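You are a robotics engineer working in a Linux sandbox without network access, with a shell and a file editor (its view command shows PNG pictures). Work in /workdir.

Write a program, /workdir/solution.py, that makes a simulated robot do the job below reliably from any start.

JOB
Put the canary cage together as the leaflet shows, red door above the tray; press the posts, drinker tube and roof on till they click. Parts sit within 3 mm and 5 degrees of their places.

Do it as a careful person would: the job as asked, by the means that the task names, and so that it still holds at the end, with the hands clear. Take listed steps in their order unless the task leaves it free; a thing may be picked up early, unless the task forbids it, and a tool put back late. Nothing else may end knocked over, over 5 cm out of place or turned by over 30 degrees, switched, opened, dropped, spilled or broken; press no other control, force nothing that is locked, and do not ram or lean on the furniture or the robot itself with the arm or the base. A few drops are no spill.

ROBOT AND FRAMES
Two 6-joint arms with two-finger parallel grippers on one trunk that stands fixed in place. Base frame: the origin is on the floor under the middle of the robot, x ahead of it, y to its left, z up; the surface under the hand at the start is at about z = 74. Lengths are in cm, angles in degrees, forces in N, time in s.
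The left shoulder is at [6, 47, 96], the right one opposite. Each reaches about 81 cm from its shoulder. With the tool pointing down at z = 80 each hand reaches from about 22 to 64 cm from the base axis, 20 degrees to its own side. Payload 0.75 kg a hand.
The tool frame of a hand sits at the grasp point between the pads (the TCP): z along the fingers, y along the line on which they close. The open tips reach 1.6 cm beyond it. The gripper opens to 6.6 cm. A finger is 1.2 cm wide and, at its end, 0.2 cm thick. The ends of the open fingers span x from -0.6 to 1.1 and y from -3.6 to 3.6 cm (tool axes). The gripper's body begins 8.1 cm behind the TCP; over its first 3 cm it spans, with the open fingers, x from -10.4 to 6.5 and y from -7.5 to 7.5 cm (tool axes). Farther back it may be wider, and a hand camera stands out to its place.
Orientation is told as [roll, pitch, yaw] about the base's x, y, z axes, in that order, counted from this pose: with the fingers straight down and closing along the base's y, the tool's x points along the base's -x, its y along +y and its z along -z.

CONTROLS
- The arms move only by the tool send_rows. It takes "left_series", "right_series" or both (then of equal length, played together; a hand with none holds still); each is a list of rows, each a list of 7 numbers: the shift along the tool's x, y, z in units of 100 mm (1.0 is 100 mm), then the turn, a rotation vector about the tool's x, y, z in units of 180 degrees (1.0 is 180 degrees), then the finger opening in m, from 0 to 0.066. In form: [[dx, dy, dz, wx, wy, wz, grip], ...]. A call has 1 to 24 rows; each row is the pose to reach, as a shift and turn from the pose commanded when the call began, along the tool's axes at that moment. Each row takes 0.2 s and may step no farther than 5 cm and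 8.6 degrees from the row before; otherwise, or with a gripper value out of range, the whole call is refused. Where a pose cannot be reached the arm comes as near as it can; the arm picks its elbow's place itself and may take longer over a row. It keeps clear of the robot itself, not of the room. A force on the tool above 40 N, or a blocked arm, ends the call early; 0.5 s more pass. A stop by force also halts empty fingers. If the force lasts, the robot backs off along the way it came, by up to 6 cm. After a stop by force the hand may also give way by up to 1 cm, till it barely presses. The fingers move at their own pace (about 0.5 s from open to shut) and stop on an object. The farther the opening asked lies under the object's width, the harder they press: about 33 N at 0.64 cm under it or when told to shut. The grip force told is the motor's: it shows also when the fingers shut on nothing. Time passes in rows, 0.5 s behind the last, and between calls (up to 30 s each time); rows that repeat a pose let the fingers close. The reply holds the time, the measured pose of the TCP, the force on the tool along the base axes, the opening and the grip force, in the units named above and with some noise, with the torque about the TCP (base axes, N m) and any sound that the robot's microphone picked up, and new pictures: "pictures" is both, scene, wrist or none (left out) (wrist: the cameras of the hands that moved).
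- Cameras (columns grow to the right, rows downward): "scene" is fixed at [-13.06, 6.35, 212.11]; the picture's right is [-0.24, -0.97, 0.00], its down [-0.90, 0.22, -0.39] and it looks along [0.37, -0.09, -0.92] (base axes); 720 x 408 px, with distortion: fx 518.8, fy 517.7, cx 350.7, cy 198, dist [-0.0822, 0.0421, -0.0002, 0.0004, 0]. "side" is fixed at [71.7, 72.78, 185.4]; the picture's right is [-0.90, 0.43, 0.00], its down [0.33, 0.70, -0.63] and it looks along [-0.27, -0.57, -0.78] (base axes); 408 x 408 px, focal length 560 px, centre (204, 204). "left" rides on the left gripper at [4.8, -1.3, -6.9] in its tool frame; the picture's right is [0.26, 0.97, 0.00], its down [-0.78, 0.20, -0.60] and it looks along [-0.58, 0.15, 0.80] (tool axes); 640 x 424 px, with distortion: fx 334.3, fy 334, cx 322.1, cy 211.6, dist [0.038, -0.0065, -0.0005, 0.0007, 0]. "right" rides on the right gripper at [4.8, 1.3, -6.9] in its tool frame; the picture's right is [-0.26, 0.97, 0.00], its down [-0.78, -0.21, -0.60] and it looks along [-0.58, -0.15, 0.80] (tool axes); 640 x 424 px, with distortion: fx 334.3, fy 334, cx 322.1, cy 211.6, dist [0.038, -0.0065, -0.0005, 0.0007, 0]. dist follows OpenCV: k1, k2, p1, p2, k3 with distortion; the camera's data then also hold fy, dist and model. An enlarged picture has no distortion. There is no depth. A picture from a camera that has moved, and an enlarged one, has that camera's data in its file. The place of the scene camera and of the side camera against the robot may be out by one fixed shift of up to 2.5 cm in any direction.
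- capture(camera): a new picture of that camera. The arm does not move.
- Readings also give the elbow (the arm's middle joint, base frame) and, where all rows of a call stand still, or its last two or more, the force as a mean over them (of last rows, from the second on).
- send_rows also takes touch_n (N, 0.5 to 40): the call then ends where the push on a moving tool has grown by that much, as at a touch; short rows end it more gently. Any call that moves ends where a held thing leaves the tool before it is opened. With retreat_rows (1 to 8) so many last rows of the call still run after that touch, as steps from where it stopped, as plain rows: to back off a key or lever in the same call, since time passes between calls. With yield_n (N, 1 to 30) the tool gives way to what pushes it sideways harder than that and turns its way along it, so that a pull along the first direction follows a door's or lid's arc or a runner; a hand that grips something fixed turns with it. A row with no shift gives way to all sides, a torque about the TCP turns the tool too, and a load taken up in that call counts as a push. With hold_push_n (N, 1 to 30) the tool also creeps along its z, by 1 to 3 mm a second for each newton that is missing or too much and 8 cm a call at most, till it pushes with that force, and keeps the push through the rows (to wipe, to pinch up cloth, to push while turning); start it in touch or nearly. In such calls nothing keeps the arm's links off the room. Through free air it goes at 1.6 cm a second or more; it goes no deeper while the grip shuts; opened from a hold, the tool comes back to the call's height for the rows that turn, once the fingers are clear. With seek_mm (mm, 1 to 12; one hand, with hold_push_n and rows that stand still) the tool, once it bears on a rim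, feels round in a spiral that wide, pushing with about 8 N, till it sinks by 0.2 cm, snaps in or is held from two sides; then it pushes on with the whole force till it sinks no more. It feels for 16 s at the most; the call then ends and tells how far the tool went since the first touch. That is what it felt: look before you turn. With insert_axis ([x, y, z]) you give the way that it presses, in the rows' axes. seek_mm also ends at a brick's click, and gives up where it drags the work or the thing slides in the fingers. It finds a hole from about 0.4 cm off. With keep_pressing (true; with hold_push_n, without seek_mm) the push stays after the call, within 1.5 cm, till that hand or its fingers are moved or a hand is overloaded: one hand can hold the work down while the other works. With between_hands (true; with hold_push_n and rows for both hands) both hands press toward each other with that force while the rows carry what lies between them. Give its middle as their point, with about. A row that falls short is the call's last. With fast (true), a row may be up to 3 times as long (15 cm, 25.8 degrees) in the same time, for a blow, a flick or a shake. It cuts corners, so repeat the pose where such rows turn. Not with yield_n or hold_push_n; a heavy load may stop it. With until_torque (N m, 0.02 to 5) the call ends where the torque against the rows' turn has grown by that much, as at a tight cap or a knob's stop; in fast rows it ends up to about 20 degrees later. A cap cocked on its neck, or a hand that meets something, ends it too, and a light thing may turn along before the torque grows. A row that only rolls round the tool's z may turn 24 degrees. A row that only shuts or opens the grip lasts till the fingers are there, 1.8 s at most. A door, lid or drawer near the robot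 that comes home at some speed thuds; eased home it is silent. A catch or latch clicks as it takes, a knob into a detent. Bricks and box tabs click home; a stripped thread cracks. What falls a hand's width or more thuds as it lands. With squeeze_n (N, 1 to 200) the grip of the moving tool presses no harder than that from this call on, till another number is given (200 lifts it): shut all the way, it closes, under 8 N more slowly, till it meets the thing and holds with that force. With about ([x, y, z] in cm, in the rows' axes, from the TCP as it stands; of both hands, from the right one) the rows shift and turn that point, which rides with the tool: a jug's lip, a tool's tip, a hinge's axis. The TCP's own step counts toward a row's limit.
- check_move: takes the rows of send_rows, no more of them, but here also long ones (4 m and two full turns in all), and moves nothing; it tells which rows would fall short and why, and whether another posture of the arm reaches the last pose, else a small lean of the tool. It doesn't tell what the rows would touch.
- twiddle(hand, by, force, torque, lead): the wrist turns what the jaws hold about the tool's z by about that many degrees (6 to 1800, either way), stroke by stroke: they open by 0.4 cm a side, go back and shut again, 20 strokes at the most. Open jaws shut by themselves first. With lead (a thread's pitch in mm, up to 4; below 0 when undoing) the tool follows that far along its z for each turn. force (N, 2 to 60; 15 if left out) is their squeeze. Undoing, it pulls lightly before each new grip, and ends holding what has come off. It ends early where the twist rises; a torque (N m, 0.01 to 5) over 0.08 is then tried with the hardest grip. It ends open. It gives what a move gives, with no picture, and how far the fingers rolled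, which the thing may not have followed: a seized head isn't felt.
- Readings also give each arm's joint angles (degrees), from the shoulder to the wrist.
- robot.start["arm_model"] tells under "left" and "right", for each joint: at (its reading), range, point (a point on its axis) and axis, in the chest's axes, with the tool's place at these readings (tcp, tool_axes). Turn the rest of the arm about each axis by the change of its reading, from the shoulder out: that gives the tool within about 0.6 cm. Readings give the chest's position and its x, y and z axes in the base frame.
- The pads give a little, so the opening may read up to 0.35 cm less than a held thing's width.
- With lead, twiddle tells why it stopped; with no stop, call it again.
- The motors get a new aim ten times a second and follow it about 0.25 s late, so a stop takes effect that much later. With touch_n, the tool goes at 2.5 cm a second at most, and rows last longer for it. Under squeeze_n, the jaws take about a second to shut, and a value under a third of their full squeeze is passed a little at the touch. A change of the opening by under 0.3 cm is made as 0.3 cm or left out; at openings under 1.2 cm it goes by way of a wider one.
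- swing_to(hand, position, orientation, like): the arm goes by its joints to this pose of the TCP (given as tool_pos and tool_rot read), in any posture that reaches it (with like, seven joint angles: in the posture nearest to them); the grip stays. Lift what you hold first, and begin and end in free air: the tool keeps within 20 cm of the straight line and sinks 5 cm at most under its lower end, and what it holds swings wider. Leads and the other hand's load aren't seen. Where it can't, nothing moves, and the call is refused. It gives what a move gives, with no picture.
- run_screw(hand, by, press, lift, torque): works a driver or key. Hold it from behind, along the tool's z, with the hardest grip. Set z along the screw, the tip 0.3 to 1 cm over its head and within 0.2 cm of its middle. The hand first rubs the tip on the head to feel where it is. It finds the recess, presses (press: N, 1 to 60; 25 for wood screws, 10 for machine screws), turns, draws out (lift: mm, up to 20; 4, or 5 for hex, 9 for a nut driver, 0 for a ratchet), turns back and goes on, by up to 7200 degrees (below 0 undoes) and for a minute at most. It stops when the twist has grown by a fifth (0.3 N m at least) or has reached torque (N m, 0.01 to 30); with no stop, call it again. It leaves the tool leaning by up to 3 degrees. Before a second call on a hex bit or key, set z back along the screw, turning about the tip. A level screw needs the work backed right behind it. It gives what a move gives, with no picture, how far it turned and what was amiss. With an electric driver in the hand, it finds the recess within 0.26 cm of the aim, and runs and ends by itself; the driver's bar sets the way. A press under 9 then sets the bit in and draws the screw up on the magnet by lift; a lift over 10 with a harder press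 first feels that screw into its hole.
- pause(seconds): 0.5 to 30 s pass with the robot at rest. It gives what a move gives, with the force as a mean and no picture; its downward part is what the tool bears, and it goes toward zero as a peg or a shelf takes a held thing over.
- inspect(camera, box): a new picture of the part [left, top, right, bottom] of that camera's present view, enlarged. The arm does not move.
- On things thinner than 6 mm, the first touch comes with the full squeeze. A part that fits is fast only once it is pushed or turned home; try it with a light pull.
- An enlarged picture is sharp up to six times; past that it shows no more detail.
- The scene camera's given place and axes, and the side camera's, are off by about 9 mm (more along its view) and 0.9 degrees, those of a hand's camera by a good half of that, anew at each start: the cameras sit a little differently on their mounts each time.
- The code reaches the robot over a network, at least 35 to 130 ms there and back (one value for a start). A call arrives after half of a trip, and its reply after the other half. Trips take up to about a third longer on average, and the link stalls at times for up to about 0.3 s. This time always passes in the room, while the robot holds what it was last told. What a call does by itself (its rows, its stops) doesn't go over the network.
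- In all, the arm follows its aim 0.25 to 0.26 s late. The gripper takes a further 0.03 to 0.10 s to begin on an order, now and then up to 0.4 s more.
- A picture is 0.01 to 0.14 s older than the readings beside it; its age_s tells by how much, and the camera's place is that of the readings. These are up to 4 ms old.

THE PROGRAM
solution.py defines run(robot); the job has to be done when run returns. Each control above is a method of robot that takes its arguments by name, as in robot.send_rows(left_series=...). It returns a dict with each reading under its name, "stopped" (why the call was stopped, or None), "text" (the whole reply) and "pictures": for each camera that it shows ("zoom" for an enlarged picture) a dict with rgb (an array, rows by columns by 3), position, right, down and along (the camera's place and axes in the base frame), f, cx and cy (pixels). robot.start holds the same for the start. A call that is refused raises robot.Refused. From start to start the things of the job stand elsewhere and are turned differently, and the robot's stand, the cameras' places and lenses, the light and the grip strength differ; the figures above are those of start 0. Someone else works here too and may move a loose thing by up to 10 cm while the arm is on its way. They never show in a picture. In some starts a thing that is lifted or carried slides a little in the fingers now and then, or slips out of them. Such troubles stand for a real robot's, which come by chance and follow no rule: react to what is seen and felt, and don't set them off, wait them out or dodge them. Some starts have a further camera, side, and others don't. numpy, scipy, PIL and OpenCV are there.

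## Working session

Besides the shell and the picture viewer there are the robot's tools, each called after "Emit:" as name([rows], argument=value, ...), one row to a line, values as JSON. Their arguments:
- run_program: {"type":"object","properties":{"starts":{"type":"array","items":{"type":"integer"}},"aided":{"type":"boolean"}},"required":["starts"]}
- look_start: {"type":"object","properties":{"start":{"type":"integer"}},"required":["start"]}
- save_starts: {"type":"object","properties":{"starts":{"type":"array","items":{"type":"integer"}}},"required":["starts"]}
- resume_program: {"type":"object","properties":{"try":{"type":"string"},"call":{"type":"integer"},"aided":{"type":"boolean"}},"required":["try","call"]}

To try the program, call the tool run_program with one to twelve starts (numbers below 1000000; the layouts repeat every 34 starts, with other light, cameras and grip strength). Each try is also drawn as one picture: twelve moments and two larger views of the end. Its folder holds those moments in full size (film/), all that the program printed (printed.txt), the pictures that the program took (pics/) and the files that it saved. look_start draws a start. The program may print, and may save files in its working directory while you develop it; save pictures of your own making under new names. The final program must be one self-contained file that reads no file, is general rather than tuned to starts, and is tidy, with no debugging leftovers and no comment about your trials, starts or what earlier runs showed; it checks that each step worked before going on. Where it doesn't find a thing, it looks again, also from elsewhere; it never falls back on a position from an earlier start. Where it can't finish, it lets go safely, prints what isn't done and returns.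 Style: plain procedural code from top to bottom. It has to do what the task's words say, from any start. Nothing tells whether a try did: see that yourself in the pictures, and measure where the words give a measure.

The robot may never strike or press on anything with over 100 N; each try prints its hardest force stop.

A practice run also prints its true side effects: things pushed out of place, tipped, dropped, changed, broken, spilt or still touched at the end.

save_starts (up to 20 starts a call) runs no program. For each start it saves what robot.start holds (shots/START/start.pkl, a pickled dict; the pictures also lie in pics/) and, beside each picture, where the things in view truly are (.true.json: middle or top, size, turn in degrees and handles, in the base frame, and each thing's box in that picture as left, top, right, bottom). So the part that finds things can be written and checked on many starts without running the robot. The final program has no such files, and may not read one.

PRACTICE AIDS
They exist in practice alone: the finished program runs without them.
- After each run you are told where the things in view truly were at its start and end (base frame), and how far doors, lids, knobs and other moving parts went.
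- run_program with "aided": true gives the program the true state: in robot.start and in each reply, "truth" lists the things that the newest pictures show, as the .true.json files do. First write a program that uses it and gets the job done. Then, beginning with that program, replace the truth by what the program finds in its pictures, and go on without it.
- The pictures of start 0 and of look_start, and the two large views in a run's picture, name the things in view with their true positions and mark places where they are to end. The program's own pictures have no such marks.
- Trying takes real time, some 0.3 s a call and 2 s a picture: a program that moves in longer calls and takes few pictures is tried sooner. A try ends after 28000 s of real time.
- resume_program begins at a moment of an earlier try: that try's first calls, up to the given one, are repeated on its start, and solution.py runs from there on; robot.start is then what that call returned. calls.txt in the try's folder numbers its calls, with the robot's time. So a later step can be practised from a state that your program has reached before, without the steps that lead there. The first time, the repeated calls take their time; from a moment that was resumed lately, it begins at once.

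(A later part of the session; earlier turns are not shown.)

```bash
cd /workdir/dev; cat src/g_look.py; cat fin.py; cat lg.sh ln.sh
```

```text
# ---------------------------------------------------------------- looking

SURE = 1000
FLIPS = {"base": turn("z", 180), "tube": shift(z=6.12) @ turn("x", 180), "feeder": shift(y=-0.8) @ turn("z", 180)}


def bodies_from(eye, without=()):
    """Everything that can hide something, with its pose in the axes of a camera at eye."""
    bodies = [(thing["shape"], pose_of(name)) for name, thing in things.items() if thing["shape"] and name not in without]
    bodies += [(DECK_SHAPE, np.eye(4)), *arm_bodies("left"), *arm_bodies("right")]
    back = inv(eye)
    return [(shape, back @ pose) for shape, pose in bodies]


def zoom_box(camera, eye, focus, radius):
    """The part of a camera's view that shows a ball round focus, and about the lens of its enlarged picture."""
    lens, spot = state.lens[camera], apply(inv(eye), focus)
    middle = project(lens, spot)
    if spot[2] < 3 or (middle < 0).any() or (middle > lens["size"]).any():
        return None, None
    zoom = np.clip(lens["size"][1] * spot[2] / (2 * radius * lens["f"][1]), 1, 6)
    half = lens["size"] / zoom / 2
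    corner = np.clip(middle, half, lens["size"] - half) - half
    return np.r_[corner, corner + 2 * half], {**lens, "f": lens["f"] * zoom, "c": (lens["c"] - corner) * zoom}


def take_picture(camera, focus=None, radius=None):
    part = None if focus is None else zoom_box(camera, pose_of(camera + " camera"), focus, radius)[0]
    if part is None or part[2] - part[0] > 0.9 * state.lens[camera]["size"][0]:
        reply = note(state.robot.capture(camera=camera))
    else:
        reply = note(state.robot.inspect(camera=camera, box=np.round(part).astype(int).tolist()))
    return {**prepare(next(iter(reply["pictures"].values()))), "camera": camera + " camera"}


def best_fit(pic, shape, told, cov, others):
    """The best of several fits near a told pose: (pose, information, share of the edges found)."""
    _, slope = slopes(pic, told, {"point": shape["corners"], "normal": np.full((len(shape["corners"]), 2), 0.7)})
    reach = np.sqrt(np.median(np.sum(slope @ cov * slope, 1)))
    fits = [refine(pic, shape, told, told, cov, others, (int(np.clip(2.5 * reach, 6, 16)), 6, 4))]
    if reach > 2.5:
        for _, start in scatter_search(pic, shape, told, cov, others):
            if gap(start, fits[0][0])[0] > 0.03:
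                fits.append(refine(pic, shape, start, told, cov, others))
    offs = [untwist(inv(told) @ fit[0]) for fit in fits]
    return fits[np.argmax([fit[2] - 0.004 * off @ inv(cov) @ off for fit, off in zip(fits, offs)])]


def bias_of(shape, pose):
    """Covariance of the error that all edges of a thing share in one picture, mostly in its distance."""
    middle = apply(pose, middle_of(shape))
    ray = np.r_[middle @ pose[:3, :3], 0, 0, 0] * 0.02 / min(radius_of(shape), 9)
    return np.outer(ray, ray) + spread(0.015, 0.9 / radius_of(shape), shift(*middle_of(shape)))


def slack_of(name):
    """The thing whose pose is at fault when this one isn't quite where it was thought, and how it may have moved."""
    parent = things[name]["parent"]
    if parent in HANDS:
        return name, spread((0.4, 0.08, 0.4), (1.5, 9, 1.5), inv(things[name]["pose"]))
    if name in RACKED.get(parent, ()):
        return slack_of(parent)
    if parent is not None:
        return name, spread((0.05, 0.8, 0.05), 0.2) if name == "tray" else spread(0.25, 15 / radius_of(things[name]["shape"]))
    return name, spread((0.7, 0.7, 0.02), (0.1, 0.1, 50 / radius_of(things[name]["shape"])), frame(pose_of(name)[:3, :3].T))


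def unsettle(name):
    culprit, slack = slack_of(name)
    state.cov[things[culprit]["slot"], things[culprit]["slot"]] += slack
    loosen(name, 0.15, 1.5)


def sight(pic, name, least=0.45, start=None, wary=False):
    """Fits a thing in a picture, from a start if one is given, and learns from that if enough of its edges were found.

    Gives whether they were, or None if too little of the thing is in view. After a poor or a surprising fit, or when
    wary, it tries whether the thing has moved."""
    eye, pose, shape = pose_of(pic["camera"]), pose_of(name), things[name]["shape"]
    told, others = inv(eye) @ pose, bodies_from(eye, [name])
    least = min(least, 0.27) if name in state.faint else least
    if start is None and len(edge_marks(pic, shape, told, others)["own"]) < 20:
        return None
    slope = adjoint(inv(pose)) @ (slope_of(name) - slope_of(pic["camera"]))
    cov, bias = slope @ state.cov @ slope.T, bias_of(shape, told)
    if start is None:
        found, info, share, _ = best_fit(pic, shape, told, cov + bias, others)
    else:
        found, info, share, _ = refine(pic, shape, inv(eye) @ start, told, cov + bias, others)
    change = untwist(inv(told) @ found)
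    surprise = change @ np.linalg.solve(cov + bias, change)
    if start is None and (share < 0.5 or surprise > 20 or wary):
        culprit, slack = slack_of(name)
        carry = slope[:, things[culprit]["slot"]]
        wider = cov + carry @ slack @ carry.T
        again = best_fit(pic, shape, told, wider + bias, others)
        log(f"  wider {name}: share {share:.2f} -> {again[2]:.2f} d2 {surprise:.0f}")
        if again[2] > max(min(least + 0.15, 0.52), share + (0.12 if surprise < 20 else -0.01)):
            (found, info, share, _), cov, change = again, wider, untwist(inv(told) @ again[0])
            state.cov[things[culprit]["slot"], things[culprit]["slot"]] += slack
    log(f"  sight {pic['camera']} {name}: share {share:.2f} d2 {change @ inv(cov + bias) @ change:.1f}", change * [1, 1, 1, 57, 57, 57])
    show(pic, name, shape, found, others, share)
    if share < least:
        return False
    learn(slope, cov @ np.linalg.solve(cov + bias, change), np.linalg.solve(np.eye(6) + info @ bias, info))
    if kind_of(name) in FLIPS and things[name]["votes"] < SURE:
        weigh_sides(pic, name, found, others)
    return True


def weigh_sides(pic, name, found, others):
    """Counts what a picture says for and against the way round that a thing is thought to be, and turns it if need be."""
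    thing, flip = things[name], FLIPS[kind_of(name)]
    fits = [refine(pic, thing["shape"], pose, pose, spread(0.04, 0.5), others, (4,)) for pose in (found, found @ flip)]
    kept, flipped = ((share - 0.45) * length for _, _, share, length in fits)
    thing["votes"] += kept - flipped
    log("   votes", name, "%.0f" % thing["votes"])
    if thing["votes"] < 0:
        slot, carry = thing["slot"], adjoint(inv(flip))
        state.cov[slot] = carry @ state.cov[slot]
        state.cov[:, slot] = state.cov[:, slot] @ carry.T
        thing.update(pose=thing["pose"] @ flip, votes=-thing["votes"])


def doubt(name, against, spots, axes, cov):
    """Standard error (cm), along some axes, of where a thing lies against another, at the worst of some spots."""
    slope = slope_of(name) - slope_of(against)
    rows = np.array([axes @ (slope[:3] - skew(point) @ slope[3:]) for point in spots])
    return np.sqrt(np.sum(rows @ cov * rows, (1, 2)).max())


def cov_after(camera, names, focus, radius, q=None):
    """The filter's covariance as it would be after a look by a camera, whose arm may stand at other angles."""
    cov, kept = state.cov.copy(), None
    if q is not None:
        arm = arms[camera]
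        kept, arm["read"] = arm["read"], q - arm["offset"] - arm["flex"]
        cov[arm["flex slot"]], cov[:, arm["flex slot"]] = 0, 0
        cov[arm["flex slot"], arm["flex slot"]] = np.diag(FLEX ** 2)
    eye = pose_of(camera + " camera")
    lens = zoom_box(camera, eye, focus, radius)[1]
    for name in names if lens else ():
        pose = pose_of(name)
        marks = edge_marks(lens, things[name]["shape"], inv(eye) @ pose, bodies_from(eye, [name]), most=90)
        if len(marks["own"]) >= 20:
            flow = slopes(lens, inv(eye) @ pose, marks)[1]
            clear = np.where(marks["same"].all(1), 0.3, 0.8) * min(1.0, len(flow) / 60)
            slope = adjoint(inv(pose)) @ (slope_of(name) - slope_of(camera + " camera"))
            info = (flow.T * mark_weights(lens, inv(eye) @ pose, marks) * clear) @ flow
            info = np.linalg.solve(np.eye(6) + info @ bias_of(things[name]["shape"], inv(eye) @ pose), info)
            cov -= gain_of(slope, info, cov) @ (slope @ cov)
    if kept is not None:
        arms[camera]["read"] = kept
    return cov


def effort(a, b):
    """About how many seconds an arm takes between two sets of joint angles."""
    return np.abs(a - b) @ [0.03, 0.025, 0.02, 0.012, 0.015, 0.012]


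def viewpoints(hand, focus, radius, room, heights=(12, 28, 45, 62, 82), count=26):
    """Joint angles from which the hand's camera sees a ball round focus over its fingers, from different sides."""
    mount = things[hand + " camera"]["pose"]
    ray = mount[:3, :3] @ [0, -0.26, 0.966]
    aside = np.cross(ray, [0, 1, 0]) / norm(np.cross(ray, [0, 1, 0]))
    back = inv(frame(np.c_[aside, np.cross(ray, aside), ray], mount[:3, 3]))
    now, found = joints_now(hand), []
    for height in heights:
        for bearing in np.arange(0, 360, 22.5 if height < 70 else 90):
            line = shift(*focus) @ turn("z", bearing) @ turn("y", 90 + height)
            options = [(joints_for(hand, line @ shift(z=-max(15, 2.6 * radius) - far) @ turn("z", roll) @ back), far)
                       for far in (2, 8, 16) for roll in (0, 90, 180, 270)]
            options = sorted([(effort(now, q) + 0.15 * far, k, q) for k, (q, far) in enumerate(options) if q is not None])
            clear = next(((cost, q) for cost, _, q in options[:6] if clearance(hand, q, room, load=load_of(hand)) > 3), None)
            found += [clear] if clear else []
    found.sort(key=lambda option: option[0])
    return [found[int(k)] for k in np.linspace(0, len(found) - 1, min(count, len(found)))]


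def measure(names, against, spots, radius, tolerance, movers=(), axes=np.eye(3), most=4):
    """Looks at things round some spots till the first is known well enough against a hand or another thing.

    Each look is the one that tells most for its time; the hands named as movers may go to look. Gives, for each
    thing, what the looks found: True where it was seen, False where it should have shown and didn't."""
    focus, used, seen = np.mean(spots, 0), [], {name: [] for name in names}
    names = list(seen)
    for _ in range(most):
        now = doubt(names[0], against, spots, axes, state.cov)
        if now < tolerance:
            break
        options = [(0, camera, None) for camera in ("scene", *HANDS)]
        for hand in movers:
            options += [(1 + cost, hand, q) for cost, q in viewpoints(hand, focus, radius, room_for(hand))]
        rated = []
        for cost, camera, q in options:
            place = (pose_of(camera + " camera") if q is None else tool_at(camera, q) @ things[camera + " camera"]["pose"])[:3, 3]
            if all(camera != before or norm(place - there) > 8 for before, there in used):
                after = doubt(names[0], against, spots, axes, cov_after(camera, names, focus, radius, q))
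                gain = np.log(now / max(after, 0.8 * tolerance))
                rated.append((gain / (4 + cost), gain, len(rated), camera, q, place))
        for _, gain, _, camera, q, place in sorted(rated, reverse=True)[:4]:
            path = [] if q is None else find_path(camera, q, room_for(camera))
            if path is not None:
                break
        else:
            break
        if gain < 0.04:
            break
        if path:
            run_path(camera, path)
        used.append((camera, place))
        pic = take_picture(camera, focus, radius)
        for name in names[::-1]:
            seen[name].append(sight(pic, name))
    log("measure", names[0], "doubt %.3f" % doubt(names[0], against, spots, axes, state.cov), seen)
    return seen
"fin.py run: true end places against the base, from the last checkpoint's truth"
import sys,glob,pickle,numpy as np
NOM={'floor grille':[(0,0,77.7)],'dirt tray':[(0,-2.4,75.35)],'corner post':[(x,y,85.35) for x in(-10,10) for y in(-6,6)],'clip panel':[(0,5.25,85.55)],'door panel':[(0,-5.6,85.55)],
'end panel':[(10,0,85.55),(-10,0,85.55)],'perch':[(4.5,0,85.6),(-4.5,0,85.6)],'cuttlebone':[(0,5.2,86.85)],'drinker foot':[(7.17,-6.7,82.8)],'seed feeder':[(11.45,0,81.9),(-11.45,0,81.9)]}
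def report(tr):
    b=[t for t in tr if t['name']=='cage base'][0];a=np.radians(b['yaw']);R=np.array([[np.cos(a),-np.sin(a),0],[np.sin(a),np.cos(a),0],[0,0,1]]);out=[]
    for t in tr:
        if t['name'] not in NOM: continue
        p=(np.array(t['centre'])-[*b['centre'][:2],0])@R;e=min((p-n for n in NOM[t['name']]),key=np.linalg.norm)
        y=(t['yaw']-b['yaw']+45)%90-45
        out.append('%s %.2f/%.0f/%d'%(t['name'].split()[-1][:4],np.linalg.norm(e),y,t.get('tilt',0)))
    return ' '.join(out)
if __name__=='__main__':
  for d in sorted(glob.glob(f'/workdir/runs/{sys.argv[1]}*')):
    F=sorted(glob.glob(d+'/cp/*.pkl'))
    if F:
        D=pickle.load(open(F[-1],'rb'));print(d.split('/')[-1],F[-1].split('_')[-1],report(D['truth']) if D['truth'] and 's23' in F[-1] else '')
#!/bin/bash
# lg.sh run from-regex [exclude]
d=$(ls -d /workdir/runs/$1 2>/dev/null || ls -d /workdir/runs/$1* | head -1)
awk -v p="$2" '$0~p{f=1} f' $d/out.txt | grep -vE "^    [a-z{~^]|^    +[~^]|Traceback|votes|${3:-zzzz}" | sed -E 's/np\.(float64|int64)\(([^)]*)\)/\2/g; s/([0-9]\.[0-9]{2})[0-9]+/\1/g; s/ +/ /g; s/ camera//; s/File "\/workdir\/dev\/(src\/)?//' | cut -c1-${W:-170}
#!/bin/bash
# ln.sh run from to [exclude]
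sed -n "$2,$3p" /workdir/runs/$1/out.txt | grep -vE "votes|${4:-zzzz}" | sed -E 's/np\.(float64|int64)\(([^)]*)\)/\2/g; s/([0-9]\.[0-9]{2})[0-9]+/\1/g; s/ +/ /g; s/ camera//' | cut -c1-${W:-190}
```

```bash
cd /workdir/dev; cat src/h_survey.py
```

```text
# ---------------------------------------------------------------- finding things on the table

CELL, UNSEEN = 0.4, -0.25
PLAN = np.stack(np.meshgrid(np.arange(0, 104, CELL), np.arange(-88, 80, CELL), TABLE, indexing="ij"), -1)[:, :, 0]
MAIN = {"base": GREEN, "roof": GREEN, "post rack": GREEN, "panel rack": WHITE, "tray": WHITE, "grille": WHITE,
        "feeder": YELLOW, "foot": BLUE, "tube": PALE, "perch rack": PINE, "cuttlebone": WHITE, "post": GREEN,
        "clip panel": WHITE, "door panel": WHITE, "end panel": WHITE, "perch": PINE}
TWO_WAY = ("roof", "post rack", "grille", "cuttlebone", "post", "perch")
LOOK_ALIKES = {"post rack": [shift(y=5), shift(y=-5)], "feeder": [FLIPS["feeder"]], "tray": [shift(y=2) @ turn("z", 180)]}


def cells_of(points):
    return np.round((points[:, :2] - PLAN[0, 0, :2]) / CELL).astype(int)


def loose(names):
    return [name for name in names if name in things and things[name]["shape"] and things[name]["parent"] is None]


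def lying(kind, *turns):
    """Poses in which a part rests on the table over the origin, one for each turn."""
    corners = SHAPES[kind]["corners"]
    spots = [apply(pose, corners) for pose in turns]
    return [shift(*-(s.min(0) + s.max(0))[:2] / 2, -s[:, 2].min()) @ pose for s, pose in zip(spots, turns)]


@lru_cache(maxsize=None)
def rests_of(kind):
    """The poses in which a part can lie on the table; it starts in the first."""
    upright, sides = turn("x", 0), [turn("x", 90), turn("x", 180), turn("y", 90), turn("y", -90)]
    turns = {"tube": [sides[0], upright, sides[1]], "cuttlebone": [upright, sides[0]], "post": sides[:1], "feeder": [upright, *sides],
             "foot": [upright, *(turn("y", 90) @ turn("z", roll) for roll in (-12.5, -167.5))]}
    return lying(kind, *turns.get(kind, sides[:1] if kind.endswith("panel") else [upright]))


@lru_cache(maxsize=None)
def filled(rack, names):
    parts = [moved(post_solids() if rack == "post rack" else SHAPES[kind_of(name)]["solids"], RACKED[rack][name]) for name in names]
    unseen = [moved(SHAPES[kind_of(name)]["unseen"], RACKED[rack][name]) for name in names]
    return make_shape(SHAPES[rack]["solids"] + sum(parts, []), 0.5, sum(unseen, []))


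def left_in(rack):
    return tuple(name for name in RACKED.get(rack, ()) if name not in things or things[name]["parent"] == rack)


def look_of(kind):
    """The shape by which a thing is first found: a rack with its parts in it."""
    return filled(kind, left_in(kind)) if kind in RACKED else SHAPES[kind]


def table_view(pics, colour, without):
    """One camera's pictures laid on the table's plane: how well each cell suits a thing of a colour, and its surround."""
    eye = pose_of(pics[0]["camera"])
    rays = apply(inv(eye), PLAN)
    bodies = [(shape.get("whole", shape), pose) for shape, pose in bodies_from(eye, without)]
    met = first_hit(bodies, rays[::2, ::2].reshape(-1, 3))[1].reshape(rays[::2, ::2].shape[:2])
    hidden = cv2.dilate(np.kron((met >= 0) & ((met != WOOD) | (colour == PINE)), np.ones((2, 2), "u1")), np.ones((3, 3)))
    inner, outer = np.full(hidden.shape, UNSEEN, "f4"), np.full(hidden.shape, 0.2, "f4")
    for pic in pics:
        pixels = project(pic, rays)
        shown = (hidden == 0) & (rays[..., 2] > 1) & (pixels > 0).all(2) & (pixels < pic["size"] - 1).all(2)
        if shown.any():
            blur = 0.3 * CELL * pic["f"][0] / np.median(rays[..., 2][shown])
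            own, wood = (sample(cv2.GaussianBlur(pic["tints"][c], (0, 0), blur), pixels)[shown] for c in (colour, WOOD))
            inner[shown], outer[shown] = 2 * own - 1, 0.8 * wood + 0.2 - 1.6 * own
    return inner, outer


def outline(shape, middle, pose, colour, spot, half):
    """The cells round middle that the shape's solids of one colour cover as seen from spot, and those next to them."""
    masks = np.zeros((2, 6 * half + 3, 6 * half + 3), "u1")
    solids, points = shape["whole"]["solids"], apply(pose, shape["whole"]["corners"]) + middle
    flat = spot[:2] + (points[:, :2] - spot[:2]) * (spot[2] - TABLE) / np.maximum(spot[2] - points[:, 2:], 2)
    cells = np.round(((flat - middle[:2]) / CELL + half)[:, ::-1] * 24 + 8).astype("i4")
    first = 0
    for k, part in enumerate(solids):
        own = part["colour"] == (WOOD if colour == PINE else colour) and k < len(shape["solids"])
        corners, first = cells[first:first + len(part["points"])], first + len(part["points"])
        cv2.fillConvexPoly(masks[int(own)], cv2.convexHull(corners), 255, shift=3)
    rest, inside = (cv2.resize(mask, (2 * half + 1,) * 2, interpolation=cv2.INTER_AREA).astype("f4") / 255 for mask in masks)
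    inside = inside ** 2
    return inside, (cv2.dilate(inside, np.ones((9, 9))) - cv2.dilate(inside, np.ones((3, 3)))) * (1 - 0.7 * rest)


def search(pics, name, near=None, within=0.0):
    """Poses on the table at which a thing might show in one camera's pictures, the best first.

    Near a given point they differ in their turn; else they lie at different places."""
    kind, spot = kind_of(name), pose_of(pics[0]["camera"])[:3, 3]
    shape, colour = look_of(kind), MAIN[kind]
    views = table_view(pics, colour, family_of(name))
    if kind in ("post rack", "panel rack"):
        views = cv2.dilate(views[0], np.ones((2, 2))), views[1]
    size = int(2 * radius_of(shape) / CELL) | 1
    zone = (PLAN[..., 0] > 10) & (PLAN[..., 0] < 72) if near is None else norm(PLAN[..., :2] - near[:2], axis=2) < within
    zone &= cv2.blur((views[0] > 0).astype("f4"), (size, size)) > min(0.03, 35 / size ** 2)
    zone &= cv2.blur((views[1] > 0.6).astype("f4"), (max(size + 12, 55),) * 2) > 0.15
    rests = rests_of(kind) if name in things else rests_of(kind)[:1]
    side, found = 40 if spot[2] > TABLE + 80 else 20, []
    for i, j, (k, rest) in itertools.product(range(0, PLAN.shape[0], side), range(0, PLAN.shape[1], side), enumerate(rests)):
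        cells = np.argwhere(zone[i:i + side, j:j + side]) + (i, j)
        if not len(cells):
            continue
        (top, left), (bottom, right) = cells.min(0), cells.max(0) + 1
        middle, corners = PLAN[(top + bottom - 1) // 2, (left + right - 1) // 2], apply(rest, shape["corners"])
        grow = (spot[2] - TABLE) / max(spot[2] - TABLE - corners[:, 2].max(), 8)
        half = int((norm(corners[:, :2], axis=1).max() * grow + norm(middle[:2] - spot[:2]) * (grow - 1)) / CELL) + 6
        maps = [np.pad(view, half)[top:bottom + 2 * half, left:right + 2 * half] for view in views]
        for yaw in range(0, 180 if kind in TWO_WAY else 360, 6 if kind == "panel rack" else 10 if size > 25 else 20):
            pose = turn("z", yaw) @ rest
            kernels = outline(shape, middle, pose, colour, spot, half)
            inside = cv2.matchTemplate(maps[0], kernels[0] / (kernels[0].sum() + 1e-6), cv2.TM_CCORR)
            if inside.max() < (-0.9 if size > 25 else -0.7):
                break
            if inside.max() < -0.4:
                continue
            around = cv2.matchTemplate(maps[1], kernels[1] / (kernels[1].sum() + 1e-6), cv2.TM_CCORR)
            score = np.where(zone[top:bottom, left:right], np.minimum(inside, around) * 0.6 + (inside + around) * 0.2, -1)
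            a, b = np.unravel_index(score.argmax(), score.shape)
            found.append((score[a, b], k, shift(*PLAN[top + a, left + b]) @ pose))
    best, counts = [], [0] * len(rests)
    for _, k, pose in sorted(found, key=lambda option: -option[0]):
        if counts[k] < 5 and all(gap(pose, other)[0] > 6 or near is not None and gap(pose, other)[1] > 35 for other in best):
            best.append(pose)
            counts[k] += 1
    return best


def likeliest(pic, name, candidates):
    """Fits each candidate pose in a picture, then the look-alikes of the best.

    Gives the fit with most to show for it, and its share of edges found."""
    eye, shape = pose_of(pic["camera"]), look_of(kind_of(name))
    others, lean = bodies_from(eye, family_of(name)), 4 if name in state.fallen else 1

    def fitted(pose):
        upright = frame(pose[:3, :3].T, middle_of(shape))
        cov = spread((0.5, 0.5, 0.3), (lean, lean, 5 if radius_of(shape) > 5 else 12), upright)
        found, _, share, length = best_fit(pic, shape, inv(eye) @ pose, cov, others)
        return (share - 0.3) * np.sqrt(length), eye @ found, share

    best = max(map(fitted, candidates), key=lambda fit: fit[0])
    return max([best] + [fitted(best[1] @ way) for way in LOOK_ALIKES.get(kind_of(name), ())], key=lambda fit: fit[0])[1:]


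def put_on_table(pic, name, found):
    """Starts anew with a thing that a picture shows at about this pose, resting on the table."""
    kind, known = kind_of(name), name == "base" and name in things and things[name]["votes"] > SURE / 2
    if known and gap(found, pose_of(name))[1] > 90:
        found = found @ FLIPS[name]
    rest = max(rests_of(kind), key=lambda rest: rest[2, :3] @ found[2, :3])
    pose = shift(*(found @ inv(rest))[:2, 3], TABLE) @ turn("z", yaw_of(found @ inv(rest))) @ rest
    high, lean = (0.7, 5) if name in state.fallen and kind in ("post", "perch") else (0.04, 0.15)
    add_thing(name, look_of(kind), None, pose, spread((4, 4, high), (lean, lean, 15), inv(rest)))
    things[name]["votes"] = SURE * known
    for part in left_in(name):
        forget(part)
    sight(pic, name, 0.2, found)
    things[name]["shape"] = SHAPES[kind]
    for part in left_in(name):
        slack = ((0.3, 0.05, 0.04), (1.5, 0.2, 0.2)) if "panel" in name else ((0.08, 0.08, 0.04), (0.5, 0.5, 1))
        add_thing(part, SHAPES[kind_of(part)], name, RACKED[name][part], spread(*slack))


def spot(pics, name, near=None, within=0.0):
    """Seeks a thing in the pictures that a camera has just taken, and checks the likely places in enlarged ones."""
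    camera, shape, finds = pics[0]["camera"].split()[0], look_of(kind_of(name)), []
    for place in search(pics, name, near, within)[:1 if near is not None else 4]:
        focus = apply(place, middle_of(shape))
        pic = take_picture(camera, focus, radius_of(shape) + 3)
        found, share = likeliest(pic, name, [place] + search([pic], name, focus, 3.0))
        finds.append((share, len(finds), pic, found))
        if share > 0.5:
            break
    log("spot", camera, name, [round(float(f[0]), 2) for f in finds])
    if not finds or max(finds)[0] < 0.42:
        return False
    put_on_table(max(finds)[2], name, max(finds)[3])
    return True


def draw_back():
    for hand in free_hands():
        park(hand, 105)


def overview():
    """Pictures of the whole table from the scene camera, with the free arms drawn back."""
    draw_back()
    return [take_picture("scene"), *(take_picture("scene", (42, y, TABLE), 32) for y in (-35, 20))]


def forget(name):
    if name in things:
        things[name]["shape"] = None


def lose(name):
    """Gives a thing up for lost, somewhere on the table. What falls from a hand may come to lean on something."""
    if name in things:
        if things[name]["parent"] in HANDS:
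            state.fallen.add(name)
        put_thing(name, None, pose_of(name), spread(3, 20))
        forget(name)


def back_in_rack(name):
    """Whether a part that was lost stands in its place in its rack, as after a short fall."""
    for rack in (rack for rack in RACKED if name in RACKED[rack]):
        slack = {"panel rack": ((1.2, 0.05, 0.1), (3, 0.5, 0.3)), "post rack": (0.1, 2), "perch rack": ((0.1, 1.2, 0.1), 1)}[rack]
        add_thing(name, SHAPES[kind_of(name)], rack, RACKED[rack][name], spread(*slack))
        middle = apply(pose_of(name), middle_of(things[name]["shape"]))
        seen = measure([name], rack, [middle], radius_of(things[name]["shape"]) + 2, 0.03, free_hands(), most=3)[name]
        if seen.count(True) > seen.count(False):
            return True
        lose(name)
    return False


def find(name):
    """Finds a thing anywhere on the table: from above, and else with the hands' cameras, place by place."""
    before = pose_of(name)[:3, 3] if name in things else None
    lose(name)
    draw_back()
    if back_in_rack(name) or spot(overview(), name):
        return
    places = [(x, y, TABLE) for x in (20, 42) for y in (-50, -25, 0, 25, 45)]
    for place in places if before is None else [before] + sorted(places, key=lambda place: norm(place - before)):
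        hand = min(HANDS, key=lambda hand: norm(SHOULDER[hand] - place) + 100 * (arms[hand]["holds"] is not None))
        views = viewpoints(hand, np.array(place), 14, room_for(hand), (50, 65))
        path = next(filter(None, (find_path(hand, q, room_for(hand)) for _, q in views[:5])), None)
        if path:
            run_path(hand, path)
            if spot([take_picture(hand)], name, np.array(place), 22):
                return
    raise Trouble(f"the {kind_of(name)} was not found")


def map_table(pics):
    """Notes how far each cell lies inside the table's edge, and points over whatever else stands at its back and sides."""
    inner, outer = table_view(pics, BLACK, ())
    top = cv2.morphologyEx((outer > 0.7).astype("u1"), cv2.MORPH_OPEN, np.ones((7, 7)))
    _, labels, sizes, _ = cv2.connectedComponentsWithStats(top)
    cells = np.argwhere((labels > 0) & (sizes[labels, 4] > 0.3 * sizes[1:, 4].max()))
    cells = np.vstack([cells, *(cells_of(apply(pose_of(name), things[name]["shape"]["corners"])) for name in loose(things))])
    top = cv2.fillConvexPoly(np.zeros_like(top), cv2.convexHull(cells[:, ::-1].astype("i4")), 1)
    state.table = cv2.distanceTransform(top, cv2.DIST_L2, 5) * CELL
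    strange = cv2.morphologyEx(((outer < 0.5) & (inner != UNSEEN)).astype("u1"), cv2.MORPH_OPEN, np.ones((11, 11)))
    strange &= (PLAN[..., 0] > 58) | (np.abs(PLAN[..., 1]) > 70) & (PLAN[..., 0] > 20)
    rim = (strange > cv2.erode(strange, np.ones((9, 9)))) & (PLAN[..., 0] < 85)
    state.clutter = np.vstack([PLAN[::4, ::4][rim[::4, ::4]] + (0, 0, z) for z in range(1, 28, 2)])


def survey():
    pics = overview()
    names = ["base", "roof", "post rack", "tray", "panel rack", "grille", "feeder 1", "feeder 2", "foot", "perch rack",
             "tube", "cuttlebone"]
    missing = [name for name in names if not spot(pics, name)]
    map_table(pics)
    return missing


def calibrate(hand):
    """Looks at the base from several postures, which tells how the arm's joints and its camera are off."""
    focus, slot = apply(pose_of("base"), (0, 0, 3)), arms[hand]["offset slot"]
    views = [q for _, q in viewpoints(hand, focus, 12, room_for(hand), (35, 55, 75), 20)]
    good = 0
    while views and good < 3:
        left = [np.trace(cov_after(hand, ["base"], focus, 12, q)[slot, slot]) * (1 + 0.05 * effort(joints_now(hand), q)) for q in views]
        path = find_path(hand, views.pop(int(np.argmin(left))), room_for(hand))
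        if path:
            run_path(hand, path)
            good += bool(sight(take_picture(hand, focus, 13), "base"))
    if not good:
        raise Trouble(f"the {hand} hand's camera does not find the base")
```

```bash
cd /workdir/dev; python fin.py 034; grep -n -i -A6 '"perch"' src/b_shapes.py | head -40; cat dry.py | head -80
```

```text
034_start20 s23.pkl tray 0.12/0/0 gril 0.14/0/0 pane 0.15/0/0 pane 0.07/0/0 pane 0.09/0/0 pane 0.17/0/0 perc 0.08/0/0 perc 0.12/0/0 cutt 0.14/0/0 feed 0.11/0/2 feed 0.05/0/1 foot 0.05/0/2 post 0.09/0/0 post 0.06/1/0 post 0.06/0/0
034_start21 s23.pkl tray 0.07/0/0 gril 0.00/0/0 pane 0.05/0/1 pane 0.07/0/0 pane 0.06/0/1 pane 0.09/0/0 perc 0.13/0/0 perc 0.10/0/30 cutt 0.05/0/0 feed 0.11/0/2 feed 0.05/0/2 foot 0.03/0/2 post 0.06/0/0 post 0.09/0/0 post 0.09/-1/0
034_start23 s23.pkl tray 0.10/0/0 gril 0.10/0/0 pane 0.09/0/0 pane 0.11/0/0 pane 0.18/0/0 pane 0.08/0/0 perc 0.14/0/30 perc 0.15/0/0 cutt 0.16/0/0 feed 0.14/0/2 feed 0.03/0/2 foot 0.14/0/2 post 0.07/0/0 post 0.19/1/0 post 0.09/0/0
034_start26 s23.pkl tray 0.12/0/0 gril 0.10/0/0 pane 0.11/0/0 pane 0.07/0/0 pane 0.06/0/1 pane 0.09/0/0 perc 0.10/0/0 perc 0.13/0/0 cutt 0.11/0/0 feed 0.11/0/2 feed 0.11/0/2 foot 0.03/0/2 post 0.09/-1/0 post 0.06/0/0 post 0.09/1/0
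034_start28 s23.pkl tray 0.08/0/0 gril 0.14/0/0 pane 0.06/0/0 pane 0.12/0/0 pane 0.09/0/1 pane 0.10/0/0 perc 0.04/1/28 perc 0.11/1/27 cutt 0.16/0/0 feed 0.14/0/2 feed 0.03/0/2 foot 0.06/0/2 post 0.13/-1/0 post 0.06/-1/0 post 0.07/0/0
034_start29 s23.pkl tray 0.11/0/0 gril 0.14/0/0 pane 0.05/0/0 pane 0.12/0/0 pane 0.11/0/0 pane 0.11/0/0 perc 0.00/0/4 perc 0.10/0/0 cutt 0.23/0/0 feed 0.05/0/2 feed 0.11/0/2 foot 0.07/0/2 post 0.05/-1/0 post 0.11/-1/0 post 0.11/0/0
034_start33 trouble.pkl 
034_start35 s23.pkl tray 0.08/0/0 gril 0.10/0/0 pane 0.05/0/0 pane 0.13/0/0 pane 0.06/-1/0 pane 0.06/0/0 perc 0.12/0/2 perc 0.08/0/0 cutt 0.11/0/0 feed 0.05/0/2 feed 0.11/-1/2 foot 0.09/0/2 post 0.11/1/0 post 0.11/1/0 post 0.06/1/0
034_start37 s23.pkl tray 0.08/0/0 gril 0.10/0/0 pane 0.05/0/0 pane 0.13/0/0 pane 0.18/0/0 pane 0.09/-1/0 perc 0.18/0/0 perc 0.16/0/0 cutt 0.24/0/0 feed 0.05/-1/2 feed 0.11/0/2 foot 0.13/0/2 post 0.14/-1/0 post 0.14/0/0 post 0.09/0/0
034_start48 s23.pkl tray 0.11/0/0 gril 0.14/0/0 pane 0.05/0/0 pane 0.07/0/0 pane 0.15/0/0 pane 0.05/0/0 perc 0.22/0/30 perc 0.14/0/29 cutt 0.11/0/0 feed 0.05/0/2 feed 0.05/0/1 foot 0.03/0/2 post 0.05/0/0 post 0.05/-1/0 post 0.05/0/0
034_start50 s23.pkl tray 0.05/0/0 gril 0.10/0/0 pane 0.15/0/1 pane 0.07/0/0 pane 0.05/0/0 pane 0.11/0/0 perc 0.10/1/0 perc 0.10/1/30 cutt 0.15/0/1 feed 0.05/0/2 feed 0.05/0/2 foot 0.16/0/2 post 0.05/0/0 post 0.15/0/0 post 0.11/1/0
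034_start59 s23.pkl tray 0.15/0/0 gril 0.10/0/0 pane 0.15/0/0 pane 0.07/0/0 pane 0.05/0/0 pane 0.05/0/0 perc 0.10/0/30 perc 0.10/0/0 cutt 0.15/0/0 feed 0.11/0/2 feed 0.05/0/2 foot 0.07/0/2 post 0.11/1/0 post 0.15/1/0 post 0.11/0/0
132:          "perch": make_shape([perch_solid()], 0.15), "cuttlebone": cuttlebone_shape(), "foot": foot_shape(),
133-          "feeder": feeder_shape(), "tube": tube_shape(), "roof": roof_shape(), "post rack": post_rack_shape(),
134-          "panel rack": panel_rack_shape(), "perch rack": make_shape(perch_rack_solids())}
135-
136-RACKED = {
137-    "post rack": {f"post {k + 1}": shift(0, 5 * k - 7.5, 2.3) for k in range(4)},
138-    "panel rack": {"end panel 1": shift(-7.2, -4.85, 0.6) @ turn("x", 2), "end panel 2": shift(7.2, -4.85, 0.6) @ turn("x", 2),
"kinematic dry run of the whole job with a perfect robot and no pictures"
import dv,traceback
from dv import *
class Fake:
    class Refused(Exception): pass
    def __init__(s): s.t=0;s.q={h:arms[h]['read'].copy() for h in HANDS};s.w={h:6.6 for h in HANDS};s.next=0
    def reply(s):
        r={'t':s.t,'stopped':None,'text':'heard: snap'}
        for h in HANDS:
            p=tool_at(h,s.q[h])@DOWN;sg=np.where([1,0,0,1,0,1],-1 if h=='left' else 1,1)
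            r.update({h+'_tool_pos':p[:3,3],h+'_tool_rot':Rotation.from_matrix(p[:3,:3]).as_euler('xyz',degrees=True),h+'_joint angles':np.insert(s.q[h]*sg,2,0),h+'_gripper_width':s.w[h],h+'_ft_force':[0,0,0]})
        return r
    def swing_to(s,**k): return s.reply()
def follow(hand,path,free=True,press=None,hold=0,**o):
    r=state.robot;r.q[hand]=path[-1]-arms[hand]['offset'];arms[hand]['flex']*=0;r.t+=.2*len(path)+.8;r.w[hand]=arms[hand]['span'] if arms[hand]['holds'] else arms[hand]['grip'];note(r.reply());return True
def set_grip(hand,width,rows=3,**o):
    r=state.robot;r.w[hand]=sys._getframe(1).f_locals['width'] if width==0 else width;arms[hand]['grip']=width;r.t+=1.5;note(r.reply())
def measure(names,*a,**k): return {n:[True] for n in names}
dv.find_again=None
dv.check_table=lambda:None;dv.follow=follow;dv.set_grip=set_grip;dv.measure=measure;dv.sight=lambda *a,**k:True;dv.take_picture=lambda *a,**k:None;dv.checkpoint=lambda t:None
def distance_to(name,points): return plan_of(name).query(points[:,:2])[0].min()
def truth_of(s):
    tr=[]
    for cam in('scene','side','left','right'):
        f=f'/workdir/shots/{s}/pics/000_{cam}.true.json'
        if os.path.exists(f):
            t2=json.load(open(f));t2=t2 if isinstance(t2,list) else t2['things']
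            tr+=[t for t in t2 if not any(t['name']==u['name'] and norm(np.subtract(t['centre'],u['centre']))<.5 for u in tr)]
    return tr
def load(s):
    F=sorted(glob.glob(f'/workdir/runs/02[6-9]_start{s}/cp/*_s1.pkl')+glob.glob(f'/workdir/runs/0[3-9]?_start{s}/cp/*_s1.pkl'))
    if F:
        restore(F[-1]);state.robot=Fake();note(state.robot.reply())
        top=(state.table>0).astype('u1');cells=np.vstack([np.argwhere(top),*(cells_of(apply(pose_of(n),things[n]['shape']['corners'])) for n in loose(things))])
        state.table=cv2.distanceTransform(cv2.fillConvexPoly(top,cv2.convexHull(cells[:,::-1].astype('i4')),1),cv2.DIST_L2,5)*CELL
        return
    st=pickle.load(open(f'/workdir/shots/{s}/start.pkl','rb'));begin(SimpleNamespace(start=st));pic={**prepare(st['pictures']['scene']),'camera':'scene camera'}
    seen={n:search([pic],n) for n in('roof','tube')};map_table([pic]);TB=state.table,state.clutter
    restore(glob.glob('/workdir/runs/017_start0/cp/*')[0]);tr=truth_of(s);by=lambda n:[t for t in tr if t['name']==n];cov=spread(.1,.5)
    rng=np.random.default_rng(s)
    for h in HANDS: arms[h]['offset']=rng.normal(size=6)*[1,.5,.5,2,2,2]
    def put(n,t): put_thing(n,None,shift(*t['centre'])@turn('z',t['yaw'])@shift(*-middle_of(SHAPES[kind_of(n)])),cov)
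    for n,k in(('base','cage base'),('tray','dirt tray'),('grille','floor grille'),('cuttlebone','cuttlebone'),('foot','drinker foot')): put(n,by(k)[0])
    for i,t in enumerate(by('seed feeder')): put(f'feeder {i+1}',t)
    d=by('door panel')[0];put_thing('panel rack',None,shift(*d['centre'][:2],74)@turn('z',d['yaw'])@shift(0,-.7,0),cov)
    p=by('perch');put_thing('perch rack',None,shift(*np.mean([t['centre'][:2] for t in p],0),74)@turn('z',p[0]['yaw']),cov)
    p=by('corner post');a,b=np.array(p[0]['centre']),np.array(p[1]['centre']);u=(b-a)/norm(b-a)
    put_thing('post rack',None,shift(*(a+7.5*u)[:2],74)@turn('z',np.degrees(np.arctan2(u[1],u[0]))-90),cov)
    for r in RACKED:
        for n,pl in RACKED[r].items(): put_thing(n,r,pl,cov)
    F=glob.glob(f'/workdir/runs/*_start{s}/cp/*_s1.pkl');known={}
    if F: D=pickle.load(open(F[0],'rb'));known={n:D['things'][n]['pose'] for n in('roof','tube')}
    for n,lo,hi in(('roof',(50,-45),(58,-30)),('tube',(by('floor grille')[0]['centre'][0]-4,-15),(by('floor grille')[0]['centre'][0]+4,12))):
        if n in known: put_thing(n,None,known[n],cov);continue
        best=[];cand=[P for P in seen[n] if P[0,3]<66 and abs(P[1,3])<65][:2]
        for k in range(150):
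            things[n]['pose']=P=cand[k] if k<len(cand) else shift(*rng.uniform(lo,hi),74)@turn('z',rng.uniform(0,360) if n=='tube' else rng.normal(-90,8))@rests_of(n)[0]
            pts=apply(P,SHAPES[n]['cloud']);dd=min(distance_to(o,pts) for o in loose(things) if o!=n);best.append((min(dd,3.5)+9*(k<len(cand) and dd>1),-len(best),P))
            if dd>3.5 or best[-1][0]>9: break
        things[n]['pose']=max(best)[2]
    top=(TB[0]>0).astype('u1');cells=np.vstack([np.argwhere(top),*(cells_of(apply(pose_of(n),things[n]['shape']['corners'])) for n in loose(things))])
    state.table=cv2.distanceTransform(cv2.fillConvexPoly(top,cv2.convexHull(cells[:,::-1].astype('i4')),1),cv2.DIST_L2,5)*CELL;state.clutter=np.zeros((0,3))
    state.robot=Fake();note(state.robot.reply());state.site=site_for_cage();state.keep_free=apply(state.site,FLOOR_PLAN);state.done=1
if __name__=='__main__':
    out=sys.stdout;os.makedirs('dry',exist_ok=True)
    for s in map(int,sys.argv[1].split(',')):
        sys.stdout=open(f'dry/{s}.txt','w',buffering=1);t0=time.process_time();load(s);fails=[]
        for k in range(1,int(sys.argv[2]) if len(sys.argv)>2 else len(STEPS)):
            log('STEP',k,STEPS[k],'cpu %.0f'%(time.process_time()-t0));dump(f'dry/{s}_{k}.pkl')
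            try: do_step(STEPS[k])
            except Exception as e: dump(f'dry/{s}_f.pkl');traceback.print_exc(file=sys.stdout);fails.append(f'{k} {STEPS[k]}: {e}');break
        txt=open(f'dry/{s}.txt').read()
        print(s,'cpu %.0f t %.0f'%(time.process_time()-t0,state.robot.t),'grips',txt.count(' grip '),fails,file=out,flush=True)
```

```bash
cd /workdir/dev; for r in ../runs/034_start* ../runs/033_start*; do echo "== $(basename $r)"; grep -E "  centre " $r/out.txt | sed -E 's/ +/ /g' | awk '{printf "%s%s:%s ", $3, ($4 ~ /^[12]$/ ? $4 : ""), ($4 ~ /^[12]$/ ? $5 : $4)} END {print ""}'; done; grep -E "  centre " ../runs/034_start50/out.txt | head -12
```

```text
== 034_start20
foot:-0.04 feeder2:0.05 feeder1:0.04 foot:0.44 foot:0.27 foot:0.18 foot:0.18 
== 034_start21
foot:-0.08 foot:-0.12 foot:-0.13 foot:-0.13 feeder2:-0.02 feeder1:-0.02 foot:0.13 foot:0.12 foot:0.05 
== 034_start23
foot:0.02 feeder2:-0.03 feeder1:0.08 feeder1:0.07 feeder1:-0.06 foot:-0.18 foot:-0.20 foot:-0.18 foot:-0.15 
== 034_start26
foot:0.13 foot:0.13 foot:0.13 foot:0.08 feeder2:0.14 feeder2:0.25 feeder2:0.22 feeder2:0.22 feeder1:0.13 feeder1:0.01 foot:0.10 foot:-0.01 
== 034_start28
foot:-0.18 foot:0.00 feeder2:-0.14 feeder2:-0.11 feeder2:-0.06 feeder2:-0.05 feeder1:-0.06 foot:-0.08 foot:-0.17 foot:-0.07 foot:0.02 
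== 034_start29
foot:0.13 foot:0.09 foot:0.15 foot:0.10 feeder2:-0.00 feeder1:-0.11 feeder1:0.00 foot:-0.06 
== 034_start33

== 034_start35
foot:0.20 foot:0.07 foot:0.03 feeder2:0.11 feeder2:0.07 feeder2:0.05 feeder1:-0.09 feeder1:0.03 foot:0.04 
== 034_start37
foot:0.07 foot:-0.01 feeder2:0.04 feeder1:-0.01 foot:-0.07 foot:-0.00 
== 034_start48
foot:0.01 feeder2:-0.07 feeder2:-0.06 feeder2:-0.05 feeder1:0.01 foot:0.06 foot:0.03 
== 034_start50
foot:-0.12 foot:-0.02 feeder2:0.04 feeder1:-0.04 foot:0.25 foot:0.17 foot:0.04 
== 034_start59
foot:0.02 feeder2:-0.06 feeder1:-0.10 feeder1:-0.06 feeder1:-0.04 foot:-0.06 
== 033_start16

 832.6   centre foot -0.12 ERR [0.15 0.18 0.09] tilt 0
 837.7   centre foot -0.02 ERR [ 0.14  0.14 -0.13] tilt 0
 886.7   centre feeder 2 0.04 ERR [ 0.12 -0.05 -0.01] tilt 0
 925.7   centre feeder 1 -0.04 ERR [-0.02  0.21 -0.01] tilt 1
 982.1   centre foot 0.25 ERR [ 0.03  0.08 -0.12] tilt 2
 984.9   centre foot 0.17 ERR [ 0.05  0.06 -0.13] tilt 3
 985.6   centre foot 0.04 ERR [ 0.03  0.05 -0.12] tilt 3
```

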